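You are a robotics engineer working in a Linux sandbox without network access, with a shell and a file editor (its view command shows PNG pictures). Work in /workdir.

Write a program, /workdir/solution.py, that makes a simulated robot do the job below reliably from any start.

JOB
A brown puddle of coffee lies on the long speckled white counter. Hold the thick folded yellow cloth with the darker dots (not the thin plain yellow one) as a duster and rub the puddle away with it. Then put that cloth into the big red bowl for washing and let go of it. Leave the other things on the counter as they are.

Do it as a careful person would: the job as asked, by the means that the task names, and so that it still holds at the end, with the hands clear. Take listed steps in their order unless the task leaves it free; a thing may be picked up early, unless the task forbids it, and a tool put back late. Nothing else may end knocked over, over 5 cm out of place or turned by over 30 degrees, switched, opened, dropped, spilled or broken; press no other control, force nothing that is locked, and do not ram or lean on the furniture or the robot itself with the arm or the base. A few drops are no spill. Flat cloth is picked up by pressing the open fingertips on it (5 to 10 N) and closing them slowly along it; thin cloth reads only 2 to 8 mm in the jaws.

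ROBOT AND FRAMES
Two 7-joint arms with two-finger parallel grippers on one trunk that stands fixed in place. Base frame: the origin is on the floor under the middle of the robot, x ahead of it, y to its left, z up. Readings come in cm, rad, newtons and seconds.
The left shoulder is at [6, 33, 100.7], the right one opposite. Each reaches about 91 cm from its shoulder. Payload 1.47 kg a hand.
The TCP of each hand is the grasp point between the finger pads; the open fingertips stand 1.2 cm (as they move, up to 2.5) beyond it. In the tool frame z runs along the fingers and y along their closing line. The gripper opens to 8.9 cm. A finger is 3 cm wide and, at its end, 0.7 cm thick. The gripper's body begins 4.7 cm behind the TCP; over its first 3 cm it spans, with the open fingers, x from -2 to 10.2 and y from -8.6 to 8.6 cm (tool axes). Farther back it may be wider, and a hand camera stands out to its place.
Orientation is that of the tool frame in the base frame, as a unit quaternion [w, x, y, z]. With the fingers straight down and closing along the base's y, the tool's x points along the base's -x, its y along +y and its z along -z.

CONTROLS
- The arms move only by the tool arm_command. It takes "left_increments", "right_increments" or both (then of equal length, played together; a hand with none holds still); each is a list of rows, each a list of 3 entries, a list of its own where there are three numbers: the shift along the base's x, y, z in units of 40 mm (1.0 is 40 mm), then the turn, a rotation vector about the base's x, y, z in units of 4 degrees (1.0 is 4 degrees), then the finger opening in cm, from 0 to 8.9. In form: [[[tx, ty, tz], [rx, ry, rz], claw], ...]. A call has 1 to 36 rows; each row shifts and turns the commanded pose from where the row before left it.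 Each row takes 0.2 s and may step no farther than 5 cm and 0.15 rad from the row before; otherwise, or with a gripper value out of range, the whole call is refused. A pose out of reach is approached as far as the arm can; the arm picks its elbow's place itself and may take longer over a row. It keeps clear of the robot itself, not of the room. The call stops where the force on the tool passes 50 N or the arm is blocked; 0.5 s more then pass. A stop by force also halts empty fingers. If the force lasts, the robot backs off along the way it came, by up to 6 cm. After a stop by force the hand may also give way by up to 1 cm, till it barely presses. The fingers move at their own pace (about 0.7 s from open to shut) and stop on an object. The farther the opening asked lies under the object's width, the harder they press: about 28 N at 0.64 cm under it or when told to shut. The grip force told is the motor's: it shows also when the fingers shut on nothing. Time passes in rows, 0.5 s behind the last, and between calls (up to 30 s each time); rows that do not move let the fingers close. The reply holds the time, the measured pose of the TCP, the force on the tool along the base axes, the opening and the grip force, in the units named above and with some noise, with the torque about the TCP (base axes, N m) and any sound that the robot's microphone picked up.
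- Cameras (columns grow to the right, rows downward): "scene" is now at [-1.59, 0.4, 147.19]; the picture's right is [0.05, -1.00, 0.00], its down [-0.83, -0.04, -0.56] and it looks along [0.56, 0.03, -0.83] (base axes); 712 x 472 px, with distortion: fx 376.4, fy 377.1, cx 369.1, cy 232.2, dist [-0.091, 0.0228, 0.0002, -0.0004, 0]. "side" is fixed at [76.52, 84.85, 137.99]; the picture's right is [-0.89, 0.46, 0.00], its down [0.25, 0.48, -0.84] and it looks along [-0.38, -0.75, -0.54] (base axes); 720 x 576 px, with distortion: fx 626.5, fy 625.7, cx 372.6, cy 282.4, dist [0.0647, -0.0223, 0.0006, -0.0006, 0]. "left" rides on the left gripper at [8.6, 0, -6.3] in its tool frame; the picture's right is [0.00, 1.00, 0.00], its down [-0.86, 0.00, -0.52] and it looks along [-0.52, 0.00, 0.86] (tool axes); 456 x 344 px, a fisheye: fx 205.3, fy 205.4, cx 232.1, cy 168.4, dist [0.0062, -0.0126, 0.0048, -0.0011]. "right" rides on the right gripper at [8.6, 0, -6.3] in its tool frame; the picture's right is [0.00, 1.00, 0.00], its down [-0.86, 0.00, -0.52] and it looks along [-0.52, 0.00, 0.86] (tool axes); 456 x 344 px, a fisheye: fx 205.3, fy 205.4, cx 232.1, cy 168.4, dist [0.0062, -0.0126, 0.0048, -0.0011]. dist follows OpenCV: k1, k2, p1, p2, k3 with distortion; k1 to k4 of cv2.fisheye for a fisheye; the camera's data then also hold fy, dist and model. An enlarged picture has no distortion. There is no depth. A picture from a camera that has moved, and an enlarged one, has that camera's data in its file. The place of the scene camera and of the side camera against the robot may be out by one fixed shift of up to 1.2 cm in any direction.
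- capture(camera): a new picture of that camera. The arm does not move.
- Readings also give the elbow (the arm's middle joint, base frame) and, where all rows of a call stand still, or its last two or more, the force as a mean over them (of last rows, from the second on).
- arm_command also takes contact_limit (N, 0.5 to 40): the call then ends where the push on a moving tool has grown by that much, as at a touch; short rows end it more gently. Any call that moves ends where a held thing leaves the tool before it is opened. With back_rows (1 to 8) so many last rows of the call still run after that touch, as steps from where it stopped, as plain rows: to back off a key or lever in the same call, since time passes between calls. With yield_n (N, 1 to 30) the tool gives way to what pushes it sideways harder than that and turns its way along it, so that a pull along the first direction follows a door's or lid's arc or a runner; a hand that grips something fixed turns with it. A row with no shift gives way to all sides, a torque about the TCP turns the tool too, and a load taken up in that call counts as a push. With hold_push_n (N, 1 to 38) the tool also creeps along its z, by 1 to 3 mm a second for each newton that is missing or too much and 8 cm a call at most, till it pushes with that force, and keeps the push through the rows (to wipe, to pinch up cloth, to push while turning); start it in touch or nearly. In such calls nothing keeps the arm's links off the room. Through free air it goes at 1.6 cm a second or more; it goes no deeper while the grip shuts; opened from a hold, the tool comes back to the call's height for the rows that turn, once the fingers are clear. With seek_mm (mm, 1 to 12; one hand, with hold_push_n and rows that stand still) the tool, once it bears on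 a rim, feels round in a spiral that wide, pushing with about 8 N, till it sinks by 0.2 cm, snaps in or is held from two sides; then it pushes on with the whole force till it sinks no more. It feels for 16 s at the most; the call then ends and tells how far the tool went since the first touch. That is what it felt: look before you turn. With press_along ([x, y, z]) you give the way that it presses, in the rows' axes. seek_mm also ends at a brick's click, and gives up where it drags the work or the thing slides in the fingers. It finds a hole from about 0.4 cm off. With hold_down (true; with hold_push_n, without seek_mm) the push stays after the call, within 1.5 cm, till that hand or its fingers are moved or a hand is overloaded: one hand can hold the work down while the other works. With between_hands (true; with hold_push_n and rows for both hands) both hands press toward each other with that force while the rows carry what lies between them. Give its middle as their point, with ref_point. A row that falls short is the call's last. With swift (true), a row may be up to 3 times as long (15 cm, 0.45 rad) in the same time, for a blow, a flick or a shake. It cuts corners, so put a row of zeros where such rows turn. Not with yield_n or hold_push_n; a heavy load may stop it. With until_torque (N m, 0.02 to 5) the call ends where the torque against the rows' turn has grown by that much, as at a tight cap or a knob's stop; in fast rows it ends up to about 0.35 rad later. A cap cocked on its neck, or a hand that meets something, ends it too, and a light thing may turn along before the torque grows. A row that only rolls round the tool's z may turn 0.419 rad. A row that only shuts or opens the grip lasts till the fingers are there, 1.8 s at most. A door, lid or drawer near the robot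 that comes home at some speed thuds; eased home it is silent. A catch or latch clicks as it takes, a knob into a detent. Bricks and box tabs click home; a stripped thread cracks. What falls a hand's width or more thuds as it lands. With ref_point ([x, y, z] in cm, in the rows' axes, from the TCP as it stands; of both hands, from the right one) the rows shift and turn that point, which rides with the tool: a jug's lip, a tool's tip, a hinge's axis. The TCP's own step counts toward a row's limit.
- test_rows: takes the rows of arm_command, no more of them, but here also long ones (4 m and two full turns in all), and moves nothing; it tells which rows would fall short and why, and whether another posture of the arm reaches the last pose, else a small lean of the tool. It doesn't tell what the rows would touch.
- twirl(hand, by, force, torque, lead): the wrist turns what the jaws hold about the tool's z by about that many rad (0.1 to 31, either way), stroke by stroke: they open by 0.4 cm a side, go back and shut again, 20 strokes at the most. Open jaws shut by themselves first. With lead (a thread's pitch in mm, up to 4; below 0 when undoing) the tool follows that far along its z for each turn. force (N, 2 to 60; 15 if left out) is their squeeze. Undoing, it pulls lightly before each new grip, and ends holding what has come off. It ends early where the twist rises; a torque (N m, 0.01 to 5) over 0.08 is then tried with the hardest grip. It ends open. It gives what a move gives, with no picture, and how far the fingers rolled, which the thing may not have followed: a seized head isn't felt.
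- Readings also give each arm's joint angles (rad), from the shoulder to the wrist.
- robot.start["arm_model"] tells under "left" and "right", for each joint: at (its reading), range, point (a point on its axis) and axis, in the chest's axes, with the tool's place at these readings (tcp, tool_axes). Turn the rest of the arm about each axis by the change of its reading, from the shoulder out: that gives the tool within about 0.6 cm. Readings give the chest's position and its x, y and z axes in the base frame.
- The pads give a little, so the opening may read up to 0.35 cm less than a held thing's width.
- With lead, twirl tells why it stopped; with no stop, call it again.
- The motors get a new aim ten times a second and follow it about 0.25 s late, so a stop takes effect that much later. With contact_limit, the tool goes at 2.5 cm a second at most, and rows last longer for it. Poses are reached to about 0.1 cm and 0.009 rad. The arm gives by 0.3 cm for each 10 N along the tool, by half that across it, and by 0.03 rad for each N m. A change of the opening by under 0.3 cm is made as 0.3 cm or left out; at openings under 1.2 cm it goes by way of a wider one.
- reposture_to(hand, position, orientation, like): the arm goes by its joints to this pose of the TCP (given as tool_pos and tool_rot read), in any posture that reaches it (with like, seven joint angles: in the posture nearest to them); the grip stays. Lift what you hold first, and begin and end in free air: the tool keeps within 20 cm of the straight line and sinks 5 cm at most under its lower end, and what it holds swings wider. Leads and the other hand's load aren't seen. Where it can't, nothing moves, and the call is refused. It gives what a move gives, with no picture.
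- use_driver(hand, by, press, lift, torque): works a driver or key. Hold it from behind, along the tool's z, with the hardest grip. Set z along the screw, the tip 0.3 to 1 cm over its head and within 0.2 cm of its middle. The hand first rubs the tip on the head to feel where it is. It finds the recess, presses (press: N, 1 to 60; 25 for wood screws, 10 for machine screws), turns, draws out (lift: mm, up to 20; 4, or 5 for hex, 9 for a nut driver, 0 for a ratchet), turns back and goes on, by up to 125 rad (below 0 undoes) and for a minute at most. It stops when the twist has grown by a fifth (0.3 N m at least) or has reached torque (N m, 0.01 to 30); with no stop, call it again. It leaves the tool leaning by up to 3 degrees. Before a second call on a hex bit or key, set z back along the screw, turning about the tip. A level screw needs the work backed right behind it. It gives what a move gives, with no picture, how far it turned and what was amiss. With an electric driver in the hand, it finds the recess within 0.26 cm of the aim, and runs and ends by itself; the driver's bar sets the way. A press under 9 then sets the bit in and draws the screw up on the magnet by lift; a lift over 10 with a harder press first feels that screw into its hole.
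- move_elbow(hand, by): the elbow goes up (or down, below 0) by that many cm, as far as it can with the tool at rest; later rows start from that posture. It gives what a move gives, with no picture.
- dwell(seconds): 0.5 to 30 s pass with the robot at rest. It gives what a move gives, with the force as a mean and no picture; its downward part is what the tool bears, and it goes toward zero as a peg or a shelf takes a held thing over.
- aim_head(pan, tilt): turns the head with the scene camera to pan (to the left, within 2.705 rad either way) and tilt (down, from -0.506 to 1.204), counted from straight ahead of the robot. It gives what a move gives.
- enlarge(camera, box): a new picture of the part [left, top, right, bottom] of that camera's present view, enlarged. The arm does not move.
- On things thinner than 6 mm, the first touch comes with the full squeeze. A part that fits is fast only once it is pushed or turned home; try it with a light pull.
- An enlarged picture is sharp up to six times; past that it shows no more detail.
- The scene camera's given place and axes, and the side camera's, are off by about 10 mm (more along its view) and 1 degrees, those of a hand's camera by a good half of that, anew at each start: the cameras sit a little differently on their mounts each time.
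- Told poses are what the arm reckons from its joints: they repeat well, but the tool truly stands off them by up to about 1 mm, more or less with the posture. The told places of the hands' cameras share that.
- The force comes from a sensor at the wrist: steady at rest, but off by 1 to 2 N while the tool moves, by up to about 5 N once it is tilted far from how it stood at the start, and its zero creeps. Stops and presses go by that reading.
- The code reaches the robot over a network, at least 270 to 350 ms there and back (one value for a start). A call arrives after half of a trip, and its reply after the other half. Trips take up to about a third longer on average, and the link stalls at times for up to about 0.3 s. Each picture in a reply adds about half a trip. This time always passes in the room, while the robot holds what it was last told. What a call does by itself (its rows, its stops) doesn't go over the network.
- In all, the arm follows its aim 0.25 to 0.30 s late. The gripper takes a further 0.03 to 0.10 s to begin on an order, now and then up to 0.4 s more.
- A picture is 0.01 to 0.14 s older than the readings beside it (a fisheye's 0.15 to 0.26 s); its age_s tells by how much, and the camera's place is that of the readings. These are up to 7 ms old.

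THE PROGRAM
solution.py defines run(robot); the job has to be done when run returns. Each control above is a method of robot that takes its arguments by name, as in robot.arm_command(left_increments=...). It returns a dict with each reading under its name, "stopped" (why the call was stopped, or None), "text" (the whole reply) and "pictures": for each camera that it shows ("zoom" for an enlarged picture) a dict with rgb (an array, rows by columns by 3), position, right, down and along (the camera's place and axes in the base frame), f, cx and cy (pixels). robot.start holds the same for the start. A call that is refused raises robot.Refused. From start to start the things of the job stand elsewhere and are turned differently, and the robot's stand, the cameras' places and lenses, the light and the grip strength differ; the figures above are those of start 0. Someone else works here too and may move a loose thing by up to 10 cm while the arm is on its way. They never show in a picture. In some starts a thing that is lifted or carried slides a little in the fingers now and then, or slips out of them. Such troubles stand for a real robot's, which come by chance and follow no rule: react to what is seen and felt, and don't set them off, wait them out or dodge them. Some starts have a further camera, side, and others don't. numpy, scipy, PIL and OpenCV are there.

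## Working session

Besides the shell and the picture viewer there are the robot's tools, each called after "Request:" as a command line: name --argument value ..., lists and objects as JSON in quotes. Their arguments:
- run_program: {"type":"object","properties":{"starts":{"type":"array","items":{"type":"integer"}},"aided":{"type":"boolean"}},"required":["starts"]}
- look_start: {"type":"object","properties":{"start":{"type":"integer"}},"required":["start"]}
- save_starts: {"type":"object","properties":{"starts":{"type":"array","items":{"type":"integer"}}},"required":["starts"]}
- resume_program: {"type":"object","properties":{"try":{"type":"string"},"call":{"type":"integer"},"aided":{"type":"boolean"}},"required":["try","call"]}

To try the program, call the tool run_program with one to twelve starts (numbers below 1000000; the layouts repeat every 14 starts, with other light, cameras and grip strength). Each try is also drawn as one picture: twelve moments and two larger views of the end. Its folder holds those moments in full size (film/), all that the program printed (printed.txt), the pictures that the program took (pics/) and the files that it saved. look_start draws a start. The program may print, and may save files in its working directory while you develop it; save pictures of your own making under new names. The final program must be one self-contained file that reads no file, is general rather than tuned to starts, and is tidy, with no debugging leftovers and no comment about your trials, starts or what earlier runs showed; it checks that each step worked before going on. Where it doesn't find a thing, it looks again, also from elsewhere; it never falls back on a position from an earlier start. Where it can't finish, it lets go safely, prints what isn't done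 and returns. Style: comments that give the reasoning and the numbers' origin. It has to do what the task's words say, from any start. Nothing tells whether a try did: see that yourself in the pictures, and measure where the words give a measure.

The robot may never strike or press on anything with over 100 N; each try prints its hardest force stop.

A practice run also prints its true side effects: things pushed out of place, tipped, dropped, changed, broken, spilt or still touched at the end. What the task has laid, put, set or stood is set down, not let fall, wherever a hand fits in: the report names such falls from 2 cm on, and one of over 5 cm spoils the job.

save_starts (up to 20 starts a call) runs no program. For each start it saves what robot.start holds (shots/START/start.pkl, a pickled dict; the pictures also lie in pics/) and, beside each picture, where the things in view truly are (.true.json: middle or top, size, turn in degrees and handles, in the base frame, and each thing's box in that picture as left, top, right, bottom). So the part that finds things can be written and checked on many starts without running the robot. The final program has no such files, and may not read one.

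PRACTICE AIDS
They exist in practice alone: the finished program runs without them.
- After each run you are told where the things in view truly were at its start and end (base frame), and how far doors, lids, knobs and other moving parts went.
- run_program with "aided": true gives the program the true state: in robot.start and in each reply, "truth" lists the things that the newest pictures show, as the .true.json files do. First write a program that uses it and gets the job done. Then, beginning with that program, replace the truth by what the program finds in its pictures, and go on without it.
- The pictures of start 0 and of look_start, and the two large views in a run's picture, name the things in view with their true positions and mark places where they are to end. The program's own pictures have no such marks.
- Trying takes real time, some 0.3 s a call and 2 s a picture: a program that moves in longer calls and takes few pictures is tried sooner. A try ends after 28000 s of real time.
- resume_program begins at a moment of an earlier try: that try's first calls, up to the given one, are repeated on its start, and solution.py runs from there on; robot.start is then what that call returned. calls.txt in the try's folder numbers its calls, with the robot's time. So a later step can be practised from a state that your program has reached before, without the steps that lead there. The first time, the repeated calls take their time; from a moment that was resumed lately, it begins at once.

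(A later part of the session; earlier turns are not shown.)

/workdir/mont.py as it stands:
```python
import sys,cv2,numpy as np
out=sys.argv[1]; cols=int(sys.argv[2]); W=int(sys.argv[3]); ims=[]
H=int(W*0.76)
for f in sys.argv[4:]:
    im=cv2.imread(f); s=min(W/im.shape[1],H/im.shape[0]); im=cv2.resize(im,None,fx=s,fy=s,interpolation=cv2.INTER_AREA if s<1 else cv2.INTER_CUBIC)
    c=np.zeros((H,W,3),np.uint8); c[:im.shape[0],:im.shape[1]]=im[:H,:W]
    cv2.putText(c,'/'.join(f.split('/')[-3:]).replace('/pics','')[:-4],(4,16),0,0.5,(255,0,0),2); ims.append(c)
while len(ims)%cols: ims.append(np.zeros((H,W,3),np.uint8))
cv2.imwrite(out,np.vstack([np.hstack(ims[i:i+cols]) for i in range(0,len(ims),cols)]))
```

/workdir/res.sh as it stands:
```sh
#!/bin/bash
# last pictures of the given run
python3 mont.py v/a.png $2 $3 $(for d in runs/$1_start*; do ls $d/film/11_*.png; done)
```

View /workdir/v/a.png

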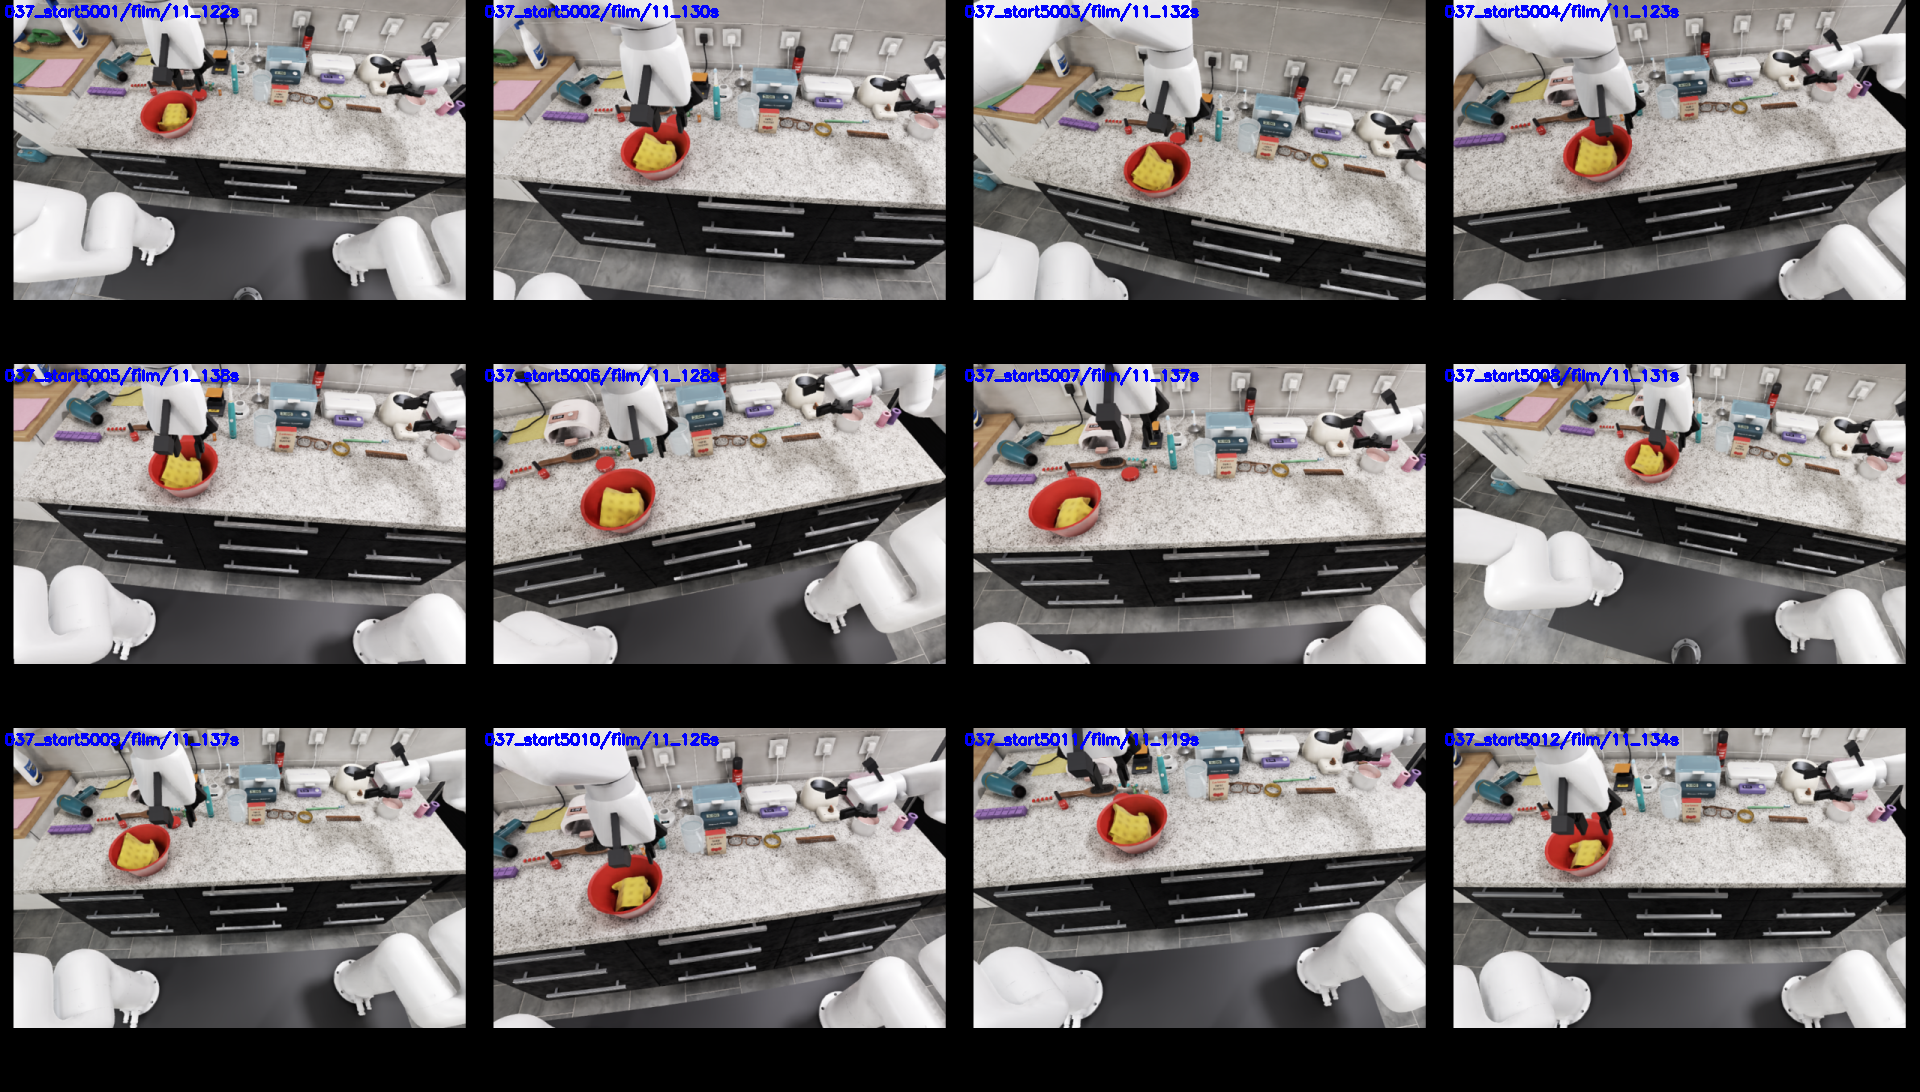

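Request:
run_program --starts '[5013,5014,6001,6014,6027,6040,7013,7120,8231,9342,20453,310564]'

```text
start 5013: the program ran to its end; ended at 132 s after 60 calls; force stops 0; side effects: none; picture: runs/038_start5013/film.png
truly, at the start (base frame, cm): folded cleaning cloth middle [52.3, -37.0, 81.0], turned -56.0 degrees; drip bowl middle [50.6, 39.3, 84.5], turned -78.0 degrees; worn toothbrush head middle [75.8, 13.0, 99.2], turned -90.0 degrees; fabric plasters box middle [70.1, -6.9, 85.0], turned -89.0 degrees
truly, at the end (base frame, cm): folded cleaning cloth middle [50.3, 37.6, 83.7], turned -178.0 degrees; drip bowl middle [50.5, 38.0, 84.5], turned -82.0 degrees; comb middle [71.0, -46.5, 80.2], turned -92.0 degrees; bangle middle [72.0, -28.8, 80.8], turned 180.0 degrees; toothbrush middle [77.8, -39.6, 80.8], turned -88.0 degrees; folded glasses middle [74.0, -18.0, 82.1], turned -100.0 degrees; ultraviolet steriliser start button middle [87.9, -37.5, 83.3], slid to -0.0 (shut 0.0, open 0.3); wax warmer dial middle [83.4, -57.0, 84.5], turned to -0.0 degrees (shut 0.0, open 180.0); fabric plasters box middle [70.1, -6.9, 85.0], turned -89.0 degrees; wax pot middle [74.5, -68.5, 83.1], turned -90.0 degrees; wax pot handle middle [79.7, -68.5, 85.6], turned to -90.0 degrees (shut -90.0, open 90.0); ultrasonic cleaner start button middle [85.3, -14.5, 85.5], slid to -0.0 (shut 0.0, open 0.3); ultraviolet steriliser lid middle [95.7, -34.0, 86.3], turned to -0.0 degrees (shut 0.0, open 105.0); worn toothbrush head middle [75.8, 13.0, 99.2], turned -90.0 degrees; ultraviolet steriliser middle [93.9, -34.0, 82.3], turned -90.0 degrees
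truly, parts that move: wax warmer dial turns from 0 (shut) to 180 (open) degrees: -0 at the start, -0 to -0 on the way, -0 at the end; ultrasonic cleaner start button slides from 0 (shut) to 3 (open) mm: -0 at the start, -0 to -0 on the way, -0 at the end; wax pot handle turns from -90 (shut) to 90 (open) degrees: -90 at the start, -90 to -90 on the way, -90 at the end; counter top right drawer slides from 0 (shut) to 550 (open) mm: 0 at the start, 0 to 0 on the way, 0 at the end; ultraviolet steriliser lid turns from 0 (shut) to 105 (open) degrees: -0 at the start, -0 to -0 on the way, -0 at the end; counter top middle drawer slides from 0 (shut) to 550 (open) mm: 0 at the start, 0 to 0 on the way, 0 at the end; electric toothbrush button slides from 0 (shut) to 3 (open) mm: -0 at the start, -0 to -0 on the way, -0 at the end; ultraviolet steriliser start button slides from 0 (shut) to 3 (open) mm: -0 at the start, -0 to -0 on the way, -0 at the end

start 5014: the program ran to its end; ended at 123 s after 52 calls; force stops 0; side effects: none; picture: runs/038_start5014/film.png
truly, at the start (base frame, cm): folded cleaning cloth middle [54.8, -23.3, 81.0], turned 117.0 degrees; drip bowl middle [51.0, 29.1, 84.5], turned -5.0 degrees; worn toothbrush head middle [75.8, 18.0, 99.2], turned -90.0 degrees
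truly, at the end (base frame, cm): folded cleaning cloth middle [51.1, 28.1, 84.4], turned 1.0 degrees; drip bowl middle [51.1, 28.1, 84.5], turned -5.0 degrees; comb middle [71.0, -41.5, 80.2], turned -92.0 degrees; bangle middle [72.0, -23.8, 80.8], turned 180.0 degrees; toothbrush middle [77.8, -34.6, 80.8], turned -88.0 degrees; folded glasses middle [74.0, -13.0, 82.1], turned -100.0 degrees; ultraviolet steriliser start button middle [87.9, -32.5, 83.3], slid to -0.0 (shut 0.0, open 0.3); fabric plasters box middle [70.1, -1.9, 85.0], turned -89.0 degrees; wax pot middle [74.5, -63.5, 83.1], turned -90.0 degrees; wax pot handle middle [79.7, -63.5, 85.6], turned to -90.0 degrees (shut -90.0, open 90.0); ultrasonic cleaner start button middle [85.3, -9.5, 85.5], slid to -0.0 (shut 0.0, open 0.3); ultraviolet steriliser lid middle [95.7, -29.0, 86.3], turned to -0.0 degrees (shut 0.0, open 105.0); ultraviolet steriliser middle [93.9, -29.0, 82.3], turned -90.0 degrees
truly, parts that move: wax warmer dial turns from 0 (shut) to 180 (open) degrees: -0 at the start, -0 to -0 on the way, -0 at the end; ultrasonic cleaner start button slides from 0 (shut) to 3 (open) mm: -0 at the start, -0 to -0 on the way, -0 at the end; ultraviolet steriliser lid turns from 0 (shut) to 105 (open) degrees: -0 at the start, -0 to -0 on the way, -0 at the end; counter top middle drawer slides from 0 (shut) to 550 (open) mm: 0 at the start, 0 to 0 on the way, 0 at the end; ultrasonic cleaner lid turns from 0 (shut) to 105 (open) degrees: -0 at the start, -0 to -0 on the way, -0 at the end; counter top right drawer slides from 0 (shut) to 550 (open) mm: 0 at the start, 0 to 0 on the way, 0 at the end; electric toothbrush button slides from 0 (shut) to 3 (open) mm: -0 at the start, -0 to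 -0 on the way, -0 at the end; wax pot handle turns from -90 (shut) to 90 (open) degrees: -90 at the start, -90 to -90 on the way, -90 at the end

start 6001: the program ran to its end; ended at 141 s after 60 calls; force stops 0; side effects: none; picture: runs/038_start6001/film.png
truly, at the start (base frame, cm): folded cleaning cloth middle [53.5, -52.5, 81.0], turned -80.0 degrees; drip bowl middle [51.4, 40.6, 84.5], turned -85.0 degrees; worn toothbrush head middle [75.8, 8.0, 99.2], turned -90.0 degrees; fabric plasters box middle [70.1, -11.9, 85.0], turned -89.0 degrees
truly, at the end (base frame, cm): folded cleaning cloth middle [51.5, 39.2, 84.2], turned -179.0 degrees; drip bowl middle [51.6, 39.3, 84.5], turned -86.0 degrees; comb middle [71.0, -51.5, 80.2], turned -92.0 degrees; bangle middle [72.0, -33.8, 80.8], turned 180.0 degrees; toothbrush middle [77.8, -44.6, 80.8], turned -88.0 degrees; folded glasses middle [74.0, -23.0, 82.1], turned -100.0 degrees; ultraviolet steriliser start button middle [87.9, -42.5, 83.3], slid to -0.0 (shut 0.0, open 0.3); wax warmer dial middle [83.4, -62.0, 84.5], turned to -0.0 degrees (shut 0.0, open 180.0); fabric plasters box middle [70.1, -11.9, 85.0], turned -89.0 degrees; worn toothbrush head middle [75.8, 8.0, 99.2], turned -90.0 degrees; ultrasonic cleaner start button middle [85.3, -19.5, 85.5], slid to -0.0 (shut 0.0, open 0.3); wax pot middle [74.5, -73.5, 83.1], turned -90.0 degrees; ultraviolet steriliser lid middle [95.7, -39.0, 86.3], turned to -0.0 degrees (shut 0.0, open 105.0); ultraviolet steriliser middle [93.9, -39.0, 82.3], turned -90.0 degrees
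truly, parts that move: wax pot handle turns from -90 (shut) to 90 (open) degrees: -90 at the start, -90 to -90 on the way, -90 at the end; wax warmer dial turns from 0 (shut) to 180 (open) degrees: -0 at the start, -0 to -0 on the way, -0 at the end; counter top right drawer slides from 0 (shut) to 550 (open) mm: 0 at the start, 0 to 0 on the way, 0 at the end; ultraviolet steriliser start button slides from 0 (shut) to 3 (open) mm: -0 at the start, -0 to -0 on the way, -0 at the end; roller heater switch turns from -9 (shut) to 9 (open) degrees: -9 at the start, -9 to -9 on the way, -9 at the end; counter top middle drawer slides from 0 (shut) to 550 (open) mm: 0 at the start, 0 to 0 on the way, 0 at the end; ultrasonic cleaner start button slides from 0 (shut) to 3 (open) mm: -0 at the start, -0 to -0 on the way, -0 at the end; electric toothbrush button slides from 0 (shut) to 3 (open) mm: -0 at the start, -0 to -0 on the way, -0 at the end

start 6014: the program ran to its end; ended at 124 s after 52 calls; force stops 0; side effects: none; picture: runs/038_start6014/film.png
truly, at the start (base frame, cm): folded cleaning cloth middle [44.5, -40.6, 81.0], turned -168.0 degrees; drip bowl middle [45.2, 21.5, 84.5], turned -85.0 degrees; worn toothbrush head middle [70.8, 13.0, 99.2], turned -90.0 degrees; electric toothbrush button middle [69.3, 13.0, 89.0], slid to -0.0 (shut 0.0, open 0.3); electric toothbrush middle [71.0, 13.0, 87.8], turned -90.0 degrees; measuring jug middle [67.4, 0.2, 85.8], turned 20.0 degrees; fabric plasters box middle [65.1, -6.9, 85.0], turned -89.0 degrees; rechargeable battery middle [68.5, 20.0, 82.4], turned -90.0 degrees
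truly, at the end (base frame, cm): folded cleaning cloth middle [44.8, 22.3, 85.4], turned 93.0 degrees; drip bowl middle [45.2, 21.5, 84.5], turned -85.0 degrees; comb middle [66.0, -46.5, 80.2], turned -92.0 degrees; bangle middle [67.0, -28.8, 80.8], turned 180.0 degrees; toothbrush middle [72.8, -39.6, 80.8], turned -88.0 degrees; worn toothbrush head middle [70.8, 13.0, 99.2], turned -90.0 degrees; wax warmer dial middle [78.4, -57.0, 84.5], turned to -0.0 degrees (shut 0.0, open 180.0); folded glasses middle [69.0, -18.0, 82.1], turned -100.0 degrees; ultraviolet steriliser start button middle [82.9, -37.5, 83.3], slid to -0.0 (shut 0.0, open 0.3); electric toothbrush button middle [69.3, 13.0, 89.0], slid to -0.0 (shut 0.0, open 0.3); wax pot middle [69.5, -68.5, 83.1], turned -90.0 degrees; wax pot handle middle [74.7, -68.5, 85.6], turned to -90.0 degrees (shut -90.0, open 90.0); electric toothbrush middle [71.0, 13.0, 87.8], turned -90.0 degrees; fabric plasters box middle [65.1, -6.9, 85.0], turned -89.0 degrees; ultraviolet steriliser lid middle [90.7, -34.0, 86.3], turned to -0.0 degrees (shut 0.0, open 105.0); measuring jug middle [67.4, 0.2, 85.8], turned 20.0 degrees
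truly, parts that move: electric toothbrush button slides from 0 (shut) to 3 (open) mm: -0 at the start, -0 to -0 on the way, -0 at the end; wax warmer dial turns from 0 (shut) to 180 (open) degrees: -0 at the start, -0 to -0 on the way, -0 at the end; wax pot handle turns from -90 (shut) to 90 (open) degrees: -90 at the start, -90 to -90 on the way, -90 at the end; counter top right drawer slides from 0 (shut) to 550 (open) mm: 0 at the start, 0 to 0 on the way, 0 at the end; counter top middle drawer slides from 0 (shut) to 550 (open) mm: 0 at the start, 0 to 0 on the way, 0 at the end; ultrasonic cleaner start button slides from 0 (shut) to 3 (open) mm: -0 at the start, -0 to -0 on the way, -0 at the end; ultraviolet steriliser lid turns from 0 (shut) to 105 (open) degrees: -0 at the start, -0 to -0 on the way, -0 at the end; ultraviolet steriliser start button slides from 0 (shut) to 3 (open) mm: -0 at the start, -0 to -0 on the way, -0 at the end

start 6027: the program ran to its end; ended at 118 s after 52 calls; force stops 0; side effects: none; picture: runs/038_start6027/film.png
truly, at the start (base frame, cm): folded cleaning cloth middle [51.2, -28.6, 81.0], turned -23.0 degrees; drip bowl middle [52.0, 25.8, 84.5], turned 72.0 degrees; worn toothbrush head middle [75.8, 13.0, 99.2], turned -90.0 degrees
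truly, at the end (base frame, cm): folded cleaning cloth middle [51.5, 24.8, 84.2], turned -91.0 degrees; drip bowl middle [51.7, 25.3, 84.5], turned 73.0 degrees; comb middle [71.0, -46.5, 80.2], turned -92.0 degrees; bangle middle [72.0, -28.8, 80.8], turned 180.0 degrees; toothbrush middle [77.8, -39.6, 80.8], turned -88.0 degrees; folded glasses middle [74.0, -18.0, 82.1], turned -100.0 degrees; ultraviolet steriliser start button middle [87.9, -37.5, 83.3], slid to -0.0 (shut 0.0, open 0.3); wax warmer dial middle [83.4, -57.0, 84.5], turned to -0.0 degrees (shut 0.0, open 180.0); fabric plasters box middle [70.1, -6.9, 85.0], turned -89.0 degrees; wax pot middle [74.5, -68.5, 83.1], turned -90.0 degrees; wax pot handle middle [79.7, -68.5, 85.6], turned to -90.0 degrees (shut -90.0, open 90.0); ultrasonic cleaner start button middle [85.3, -14.5, 85.5], slid to -0.0 (shut 0.0, open 0.3); ultraviolet steriliser lid middle [95.7, -34.0, 86.3], turned to -0.0 degrees (shut 0.0, open 105.0); worn toothbrush head middle [75.8, 13.0, 99.2], turned -90.0 degrees; ultraviolet steriliser middle [93.9, -34.0, 82.3], turned -90.0 degrees
truly, parts that move: ultraviolet steriliser start button slides from 0 (shut) to 3 (open) mm: -0 at the start, -0 to -0 on the way, -0 at the end; ultrasonic cleaner start button slides from 0 (shut) to 3 (open) mm: -0 at the start, -0 to -0 on the way, -0 at the end; wax warmer dial turns from 0 (shut) to 180 (open) degrees: -0 at the start, -0 to -0 on the way, -0 at the end; counter top middle drawer slides from 0 (shut) to 550 (open) mm: 0 at the start, 0 to 0 on the way, 0 at the end; counter top right drawer slides from 0 (shut) to 550 (open) mm: 0 at the start, 0 to 0 on the way, 0 at the end; electric toothbrush button slides from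 0 (shut) to 3 (open) mm: -0 at the start, -0 to -0 on the way, -0 at the end; wax pot handle turns from -90 (shut) to 90 (open) degrees: -90 at the start, -90 to -90 on the way, -90 at the end; ultraviolet steriliser lid turns from 0 (shut) to 105 (open) degrees: -0 at the start, -0 to -0 on the way, -0 at the end

start 6040: the program ran to its end; ended at 120 s after 52 calls; force stops 0; side effects: none; picture: runs/038_start6040/film.png
truly, at the start (base frame, cm): folded cleaning cloth middle [50.6, -48.3, 81.0], turned 162.0 degrees; drip bowl middle [53.0, 21.0, 84.5], turned -8.0 degrees; worn toothbrush head middle [75.8, 8.0, 99.2], turned -90.0 degrees; electric toothbrush button middle [74.3, 8.0, 89.0], slid to -0.0 (shut 0.0, open 0.3)
truly, at the end (base frame, cm): folded cleaning cloth middle [52.6, 19.9, 84.6], turned 90.0 degrees; drip bowl middle [52.8, 20.2, 84.5], turned -7.0 degrees; comb middle [71.0, -51.5, 80.2], turned -92.0 degrees; bangle middle [72.0, -33.8, 80.8], turned 180.0 degrees; toothbrush middle [77.8, -44.6, 80.8], turned -88.0 degrees; folded glasses middle [74.0, -23.0, 82.1], turned -100.0 degrees; wax warmer dial middle [83.4, -62.0, 84.5], turned to -0.0 degrees (shut 0.0, open 180.0); ultraviolet steriliser start button middle [87.9, -42.5, 83.3], slid to -0.0 (shut 0.0, open 0.3); worn toothbrush head middle [75.8, 8.0, 99.2], turned -90.0 degrees; wax pot middle [74.5, -73.5, 83.1], turned -90.0 degrees; fabric plasters box middle [70.1, -11.9, 85.0], turned -89.0 degrees; wax pot handle middle [79.7, -73.5, 85.6], turned to -90.0 degrees (shut -90.0, open 90.0); ultrasonic cleaner start button middle [85.3, -19.5, 85.5], slid to -0.0 (shut 0.0, open 0.3); ultraviolet steriliser lid middle [95.7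, -39.0, 86.3], turned to -0.0 degrees (shut 0.0, open 105.0); electric toothbrush button middle [74.3, 8.0, 89.0], slid to -0.0 (shut 0.0, open 0.3); ultraviolet steriliser middle [93.9, -39.0, 82.3], turned -90.0 degrees
truly, parts that move: electric toothbrush button slides from 0 (shut) to 3 (open) mm: -0 at the start, -0 to -0 on the way, -0 at the end; wax warmer dial turns from 0 (shut) to 180 (open) degrees: -0 at the start, -0 to -0 on the way, -0 at the end; wax pot handle turns from -90 (shut) to 90 (open) degrees: -90 at the start, -90 to -90 on the way, -90 at the end; counter top right drawer slides from 0 (shut) to 550 (open) mm: 0 at the start, 0 to 0 on the way, 0 at the end; counter top middle drawer slides from 0 (shut) to 550 (open) mm: 0 at the start, 0 to 0 on the way, 0 at the end; ultrasonic cleaner start button slides from 0 (shut) to 3 (open) mm: -0 at the start, -0 to -0 on the way, -0 at the end; ultraviolet steriliser lid turns from 0 (shut) to 105 (open) degrees: -0 at the start, -0 to -0 on the way, -0 at the end; ultraviolet steriliser start button slides from 0 (shut) to 3 (open) mm: -0 at the start, -0 to -0 on the way, -0 at the end

start 7013: the program ran to its end; ended at 125 s after 52 calls; force stops 0; side effects: none; picture: runs/038_start7013/film.png
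truly, at the start (base frame, cm): folded cleaning cloth middle [48.7, -32.5, 81.0], turned -6.0 degrees; drip bowl middle [54.0, 18.0, 84.5], turned 180.0 degrees; worn toothbrush head middle [75.8, 8.0, 99.2], turned -90.0 degrees
truly, at the end (base frame, cm): folded cleaning cloth middle [53.8, 19.1, 85.9], turned -90.0 degrees; drip bowl middle [54.0, 18.0, 84.5], turned 180.0 degrees; comb middle [71.0, -51.5, 80.2], turned -92.0 degrees; bangle middle [72.0, -33.8, 80.8], turned 180.0 degrees; toothbrush middle [77.8, -44.6, 80.8], turned -88.0 degrees; folded glasses middle [74.0, -23.0, 82.1], turned -100.0 degrees; wax warmer dial middle [83.4, -62.0, 84.5], turned to -0.0 degrees (shut 0.0, open 180.0); ultraviolet steriliser start button middle [87.9, -42.5, 83.3], slid to -0.0 (shut 0.0, open 0.3); wax pot middle [74.5, -73.5, 83.1], turned -90.0 degrees; wax pot handle middle [79.7, -73.5, 85.6], turned to -90.0 degrees (shut -90.0, open 90.0); fabric plasters box middle [70.1, -11.9, 85.0], turned -89.0 degrees; worn toothbrush head middle [75.8, 8.0, 99.2], turned -90.0 degrees; ultrasonic cleaner start button middle [85.3, -19.5, 85.5], slid to -0.0 (shut 0.0, open 0.3); ultraviolet steriliser lid middle [95.7, -39.0, 86.3], turned to -0.0 degrees (shut 0.0, open 105.0); ultraviolet steriliser middle [93.9, -39.0, 82.3], turned -90.0 degrees
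truly, parts that move: ultrasonic cleaner start button slides from 0 (shut) to 3 (open) mm: -0 at the start, -0 to -0 on the way, -0 at the end; counter top middle drawer slides from 0 (shut) to 550 (open) mm: 0 at the start, 0 to 0 on the way, 0 at the end; electric toothbrush button slides from 0 (shut) to 3 (open) mm: -0 at the start, -0 to -0 on the way, -0 at the end; wax warmer dial turns from 0 (shut) to 180 (open) degrees: -0 at the start, -0 to -0 on the way, -0 at the end; wax pot handle turns from -90 (shut) to 90 (open) degrees: -90 at the start, -90 to -90 on the way, -90 at the end; ultraviolet steriliser lid turns from 0 (shut) to 105 (open) degrees: -0 at the start, -0 to -0 on the way, -0 at the end; ultraviolet steriliser start button slides from 0 (shut) to 3 (open) mm: -0 at the start, -0 to -0 on the way, -0 at the end; powder compact lid turns from 0 (shut) to 115 (open) degrees: -0 at the start, -0 to -0 on the way, -0 at the end

start 7120: the program ran to its end; ended at 137 s after 60 calls; force stops 0; side effects: none; picture: runs/038_start7120/film.png
truly, at the start (base frame, cm): folded cleaning cloth middle [44.5, -40.6, 81.0], turned -168.0 degrees; drip bowl middle [45.2, 21.5, 84.5], turned -85.0 degrees; worn toothbrush head middle [70.8, 13.0, 99.2], turned -90.0 degrees; electric toothbrush button middle [69.3, 13.0, 89.0], slid to -0.0 (shut 0.0, open 0.3); electric toothbrush middle [71.0, 13.0, 87.8], turned -90.0 degrees; measuring jug middle [67.4, 0.2, 85.8], turned 20.0 degrees; fabric plasters box middle [65.1, -6.9, 85.0], turned -89.0 degrees
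truly, at the end (base frame, cm): folded cleaning cloth middle [44.2, 20.9, 84.9], turned 89.0 degrees; drip bowl middle [44.6, 20.8, 84.5], turned -85.0 degrees; comb middle [66.0, -46.5, 80.2], turned -92.0 degrees; bangle middle [67.0, -28.8, 80.8], turned 180.0 degrees; toothbrush middle [72.8, -39.6, 80.8], turned -88.0 degrees; folded glasses middle [69.0, -18.0, 82.1], turned -100.0 degrees; worn toothbrush head middle [70.8, 13.0, 99.2], turned -90.0 degrees; ultraviolet steriliser start button middle [82.9, -37.5, 83.3], slid to -0.0 (shut 0.0, open 0.3); wax warmer dial middle [78.4, -57.0, 84.5], turned to -0.0 degrees (shut 0.0, open 180.0); fabric plasters box middle [65.1, -6.9, 85.0], turned -89.0 degrees; electric toothbrush button middle [69.3, 13.0, 89.0], slid to -0.0 (shut 0.0, open 0.3); ultrasonic cleaner start button middle [80.3, -14.5, 85.5], slid to -0.0 (shut 0.0, open 0.3); wax pot middle [69.5, -68.5, 83.1], turned -90.0 degrees; electric toothbrush middle [71.0, 13.0, 87.8], turned -90.0 degrees; wax pot handle middle [74.7, -68.5, 85.6], turned to -90.0 degrees (shut -90.0, open 90.0); ultraviolet steriliser lid middle [90.7, -34.0, 86.3], turned to -0.0 degrees (shut 0.0, open 105.0)
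truly, parts that move: electric toothbrush button slides from 0 (shut) to 3 (open) mm: -0 at the start, -0 to -0 on the way, -0 at the end; wax warmer dial turns from 0 (shut) to 180 (open) degrees: -0 at the start, -0 to -0 on the way, -0 at the end; wax pot handle turns from -90 (shut) to 90 (open) degrees: -90 at the start, -90 to -90 on the way, -90 at the end; ultraviolet steriliser start button slides from 0 (shut) to 3 (open) mm: -0 at the start, -0 to -0 on the way, -0 at the end; counter top right drawer slides from 0 (shut) to 550 (open) mm: 0 at the start, 0 to 0 on the way, 0 at the end; counter top middle drawer slides from 0 (shut) to 550 (open) mm: 0 at the start, 0 to 0 on the way, 0 at the end; ultrasonic cleaner start button slides from 0 (shut) to 3 (open) mm: -0 at the start, -0 to -0 on the way, -0 at the end; ultraviolet steriliser lid turns from 0 (shut) to 105 (open) degrees: -0 at the start, -0 to -0 on the way, -0 at the end

start 8231: the program ran to its end; ended at 123 s after 52 calls; force stops 0; side effects: none; picture: runs/038_start8231/film.png
truly, at the start (base frame, cm): folded cleaning cloth middle [48.7, -32.5, 81.0], turned -6.0 degrees; drip bowl middle [54.0, 18.0, 84.5], turned 180.0 degrees; worn toothbrush head middle [75.8, 8.0, 99.2], turned -90.0 degrees; electric toothbrush button middle [74.3, 8.0, 89.0], slid to -0.0 (shut 0.0, open 0.3)
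truly, at the end (base frame, cm): folded cleaning cloth middle [54.8, 17.5, 84.9], turned -88.0 degrees; drip bowl middle [54.6, 17.6, 84.5], turned 177.0 degrees; comb middle [71.0, -51.5, 80.2], turned -92.0 degrees; bangle middle [72.0, -33.8, 80.8], turned 180.0 degrees; toothbrush middle [77.8, -44.6, 80.8], turned -88.0 degrees; folded glasses middle [74.0, -23.0, 82.1], turned -100.0 degrees; wax warmer dial middle [83.4, -62.0, 84.5], turned to -0.0 degrees (shut 0.0, open 180.0); ultraviolet steriliser start button middle [87.9, -42.5, 83.3], slid to -0.0 (shut 0.0, open 0.3); worn toothbrush head middle [75.8, 8.0, 99.2], turned -90.0 degrees; fabric plasters box middle [70.1, -11.9, 85.0], turned -89.0 degrees; wax pot middle [74.5, -73.5, 83.1], turned -90.0 degrees; wax pot handle middle [79.7, -73.5, 85.6], turned to -90.0 degrees (shut -90.0, open 90.0); ultrasonic cleaner start button middle [85.3, -19.5, 85.5], slid to -0.0 (shut 0.0, open 0.3); ultraviolet steriliser lid middle [95.7, -39.0, 86.3], turned to -0.0 degrees (shut 0.0, open 105.0); electric toothbrush button middle [74.3, 8.0, 89.0], slid to -0.0 (shut 0.0, open 0.3); ultraviolet steriliser middle [93.9, -39.0, 82.3], turned -90.0 degrees
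truly, parts that move: electric toothbrush button slides from 0 (shut) to 3 (open) mm: -0 at the start, -0 to -0 on the way, -0 at the end; ultraviolet steriliser start button slides from 0 (shut) to 3 (open) mm: -0 at the start, -0 to -0 on the way, -0 at the end; ultrasonic cleaner start button slides from 0 (shut) to 3 (open) mm: -0 at the start, -0 to -0 on the way, -0 at the end; wax warmer dial turns from 0 (shut) to 180 (open) degrees: -0 at the start, -0 to -0 on the way, -0 at the end; counter top middle drawer slides from 0 (shut) to 550 (open) mm: 0 at the start, 0 to 0 on the way, 0 at the end; counter top right drawer slides from 0 (shut) to 550 (open) mm: 0 at the start, 0 to 0 on the way, 0 at the end; wax pot handle turns from -90 (shut) to 90 (open) degrees: -90 at the start, -90 to -90 on the way, -90 at the end; ultraviolet steriliser lid turns from 0 (shut) to 105 (open) degrees: -0 at the start, -0 to -0 on the way, -0 at the end

start 9342: the program ran to its end; ended at 126 s after 52 calls; force stops 0; side effects: none; picture: runs/038_start9342/film.png
truly, at the start (base frame, cm): folded cleaning cloth middle [55.1, -28.9, 81.0], turned -2.0 degrees; drip bowl middle [55.9, 30.0, 84.5], turned -89.0 degrees
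truly, at the end (base frame, cm): folded cleaning cloth middle [55.5, 28.8, 84.6], turned -87.0 degrees; drip bowl middle [55.7, 29.1, 84.5], turned -87.0 degrees; comb middle [76.0, -46.5, 80.2], turned -92.0 degrees; bangle middle [77.0, -28.8, 80.8], turned -180.0 degrees; toothbrush middle [82.8, -39.5, 80.8], turned -88.0 degrees; folded glasses middle [79.0, -18.0, 82.1], turned -100.0 degrees; ultraviolet steriliser start button middle [92.9, -37.5, 83.3], slid to -0.0 (shut 0.0, open 0.3); wax warmer dial middle [88.4, -57.0, 84.5], turned to -0.0 degrees (shut 0.0, open 180.0); fabric plasters box middle [75.1, -6.9, 85.0], turned -89.0 degrees; wax pot middle [79.5, -68.5, 83.1], turned -90.0 degrees; wax pot handle middle [84.7, -68.5, 85.6], turned to -90.0 degrees (shut -90.0, open 90.0); ultrasonic cleaner start button middle [90.3, -14.5, 85.5], slid to -0.0 (shut 0.0, open 0.3); ultraviolet steriliser lid middle [100.7, -34.0, 86.3], turned to -0.0 degrees (shut 0.0, open 105.0); ultraviolet steriliser middle [99.0, -34.0, 82.3], turned -90.0 degrees
truly, parts that move: ultraviolet steriliser start button slides from 0 (shut) to 3 (open) mm: -0 at the start, -0 to -0 on the way, -0 at the end; ultrasonic cleaner start button slides from 0 (shut) to 3 (open) mm: -0 at the start, -0 to -0 on the way, -0 at the end; counter top middle drawer slides from 0 (shut) to 550 (open) mm: 0 at the start, 0 to 0 on the way, 0 at the end; wax warmer dial turns from 0 (shut) to 180 (open) degrees: -0 at the start, -0 to -0 on the way, -0 at the end; counter top right drawer slides from 0 (shut) to 550 (open) mm: 0 at the start, 0 to 0 on the way, 0 at the end; electric toothbrush button slides from 0 (shut) to 3 (open) mm: -0 at the start, -0 to -0 on the way, -0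 at the end; wax pot handle turns from -90 (shut) to 90 (open) degrees: -90 at the start, -90 to -90 on the way, -90 at the end; ultraviolet steriliser lid turns from 0 (shut) to 105 (open) degrees: -0 at the start, -0 to -0 on the way, -0 at the end

start 20453: the program ran to its end; ended at 110 s after 46 calls; force stops 0; side effects: folded cloth was dropped, not set down; folded cleaning cloth was let fall 13 cm into its place; picture: runs/038_start20453/film.png
truly, at the start (base frame, cm): folded cleaning cloth middle [48.7, -32.5, 81.0], turned -6.0 degrees; drip bowl middle [54.0, 18.0, 84.5], turned -180.0 degrees; worn toothbrush head middle [75.8, 8.0, 99.2], turned -90.0 degrees; electric toothbrush button middle [74.3, 8.0, 89.0], slid to -0.0 (shut 0.0, open 0.3)
truly, at the end (base frame, cm): folded cleaning cloth middle [54.6, 18.2, 84.1], turned -92.0 degrees; drip bowl middle [54.0, 18.0, 84.5], turned 180.0 degrees; comb middle [71.0, -51.5, 80.2], turned -92.0 degrees; bangle middle [72.0, -33.8, 80.8], turned -180.0 degrees; toothbrush middle [77.8, -44.5, 80.8], turned -88.0 degrees; folded glasses middle [74.0, -23.0, 82.1], turned -100.0 degrees; wax warmer dial middle [83.4, -62.0, 84.5], turned to -0.0 degrees (shut 0.0, open 180.0); ultraviolet steriliser start button middle [87.9, -42.5, 83.3], slid to -0.0 (shut 0.0, open 0.3); fabric plasters box middle [70.1, -11.9, 85.0], turned -89.0 degrees; worn toothbrush head middle [75.8, 8.0, 99.2], turned -90.0 degrees; wax pot middle [74.5, -73.5, 83.1], turned -90.0 degrees; wax pot handle middle [79.7, -73.5, 85.6], turned to -90.0 degrees (shut -90.0, open 90.0); ultrasonic cleaner start button middle [85.3, -19.5, 85.5], slid to -0.0 (shut 0.0, open 0.3); ultraviolet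 steriliser lid middle [95.7, -39.0, 86.3], turned to -0.0 degrees (shut 0.0, open 105.0); ultraviolet steriliser middle [94.0, -39.0, 82.3], turned -90.0 degrees; electric toothbrush button middle [74.3, 8.0, 89.0], slid to -0.0 (shut 0.0, open 0.3)
truly, parts that move: electric toothbrush button slides from 0 (shut) to 3 (open) mm: -0 at the start, -0 to -0 on the way, -0 at the end; ultraviolet steriliser start button slides from 0 (shut) to 3 (open) mm: -0 at the start, -0 to -0 on the way, -0 at the end; ultrasonic cleaner start button slides from 0 (shut) to 3 (open) mm: -0 at the start, -0 to -0 on the way, -0 at the end; wax warmer dial turns from 0 (shut) to 180 (open) degrees: -0 at the start, -0 to -0 on the way, -0 at the end; counter top middle drawer slides from 0 (shut) to 550 (open) mm: 0 at the start, 0 to 0 on the way, 0 at the end; wax pot handle turns from -90 (shut) to 90 (open) degrees: -90 at the start, -90 to -90 on the way, -90 at the end; ultraviolet steriliser lid turns from 0 (shut) to 105 (open) degrees: -0 at the start, -0 to -0 on the way, -0 at the end; powder compact lid turns from 0 (shut) to 115 (open) degrees: -0 at the start, -0 to -0 on the way, -0 at the end
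Setback: the cloth is not in the fingers.

start 310564: the program ran to its end; ended at 122 s after 52 calls; force stops 0; side effects: none; picture: runs/038_start310564/film.png
truly, at the start (base frame, cm): folded cleaning cloth middle [54.8, -23.3, 81.0], turned 117.0 degrees; drip bowl middle [51.0, 29.1, 84.5], turned -5.0 degrees; fabric plasters box middle [70.1, -1.9, 85.0], turned -89.0 degrees; worn toothbrush head middle [75.8, 18.0, 99.2], turned -90.0 degrees
truly, at the end (base frame, cm): folded cleaning cloth middle [51.7, 28.3, 83.4], turned 11.0 degrees; drip bowl middle [51.2, 28.6, 84.5], turned -5.0 degrees; comb middle [71.0, -41.5, 80.2], turned -92.0 degrees; bangle middle [72.0, -23.8, 80.8], turned 180.0 degrees; toothbrush middle [77.8, -34.6, 80.8], turned -88.0 degrees; folded glasses middle [74.0, -13.0, 82.1], turned -100.0 degrees; ultraviolet steriliser start button middle [87.9, -32.5, 83.3], slid to -0.0 (shut 0.0, open 0.3); wax warmer dial middle [83.4, -52.0, 84.5], turned to -0.0 degrees (shut 0.0, open 180.0); fabric plasters box middle [70.1, -1.9, 85.0], turned -89.0 degrees; wax pot middle [74.5, -63.5, 83.1], turned -90.0 degrees; wax pot handle middle [79.7, -63.5, 85.6], turned to -90.0 degrees (shut -90.0, open 90.0); ultrasonic cleaner start button middle [85.3, -9.5, 85.5], slid to -0.0 (shut 0.0, open 0.3); worn toothbrush head middle [75.8, 18.0, 99.2], turned -90.0 degrees; ultraviolet steriliser lid middle [95.7, -29.0, 86.3], turned to -0.0 degrees (shut 0.0, open 105.0); ultraviolet steriliser middle [93.9, -29.0, 82.3], turned -90.0 degrees
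truly, parts that move: ultraviolet steriliser start button slides from 0 (shut) to 3 (open) mm: -0 at the start, -0 to -0 on the way, -0 at the end; ultrasonic cleaner start button slides from 0 (shut) to 3 (open) mm: -0 at the start, -0 to -0 on the way, -0 at the end; counter top middle drawer slides from 0 (shut) to 550 (open) mm: 0 at the start, 0 to 0 on the way, 0 at the end; wax warmer dial turns from 0 (shut) to 180 (open) degrees: -0 at the start, -0 to -0 on the way, -0 at the end; ultraviolet steriliser lid turns from 0 (shut) to 105 (open) degrees: -0 at the start, -0 to -0 on the way, -0 at the end; counter top right drawer slides from 0 (shut) to 550 (open) mm: 0 at the start, 0 to 0 on the way, 0 at the end; electric toothbrush button slides from 0 (shut) to 3 (open) mm: -0 at the start, -0 to -0 on the way, -0 at the end; wax pot handle turns from -90 (shut) to 90 (open) degrees: -90 at the start, -90 to -90 on the way, -90 at the end
```

```bash
cd /workdir && tail -16 runs/038_start20453/calls.txt; ls runs/038_start20453/pics runs/038_start20453/film; ./res.sh 038 4 480; cp v/a.png v/b.png
```

```text
31 69.8 s capture
32 77.0 s arm_command
33 77.3 s capture
34 84.4 s arm_command
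35 84.7 s capture
36 86.2 s arm_command
37 90.0 s arm_command
38 93.0 s arm_command
39 96.8 s arm_command
40 99.1 s arm_command
41 103.0 s arm_command
42 103.3 s capture
43 104.6 s arm_command
44 107.6 s reposture_to
45 108.7 s reposture_to
46 109.8 s arm_command
runs/038_start20453/film:
00_0s.png
01_11s.png
02_16s.png
03_27s.png
04_40s.png
05_46s.png
06_62s.png
07_69s.png
08_84s.png
09_97s.png
10_103s.png
11_110s.png

runs/038_start20453/pics:
000_left.json
000_left.png
000_right.json
000_right.png
000_scene.json
000_scene.png
000_side.json
000_side.png
002_right.json
002_right.png
008_right.json
008_right.png
013_right.json
013_right.png
014_left.json
014_left.png
022_right.json
022_right.png
029_right.json
029_right.png
033_right.json
033_right.png
036_right.json
036_right.png
039_right.json
039_right.png
042_right.json
042_right.png
045_right.json
045_right.png
048_right.json
048_right.png
058_left.json
058_left.png
```

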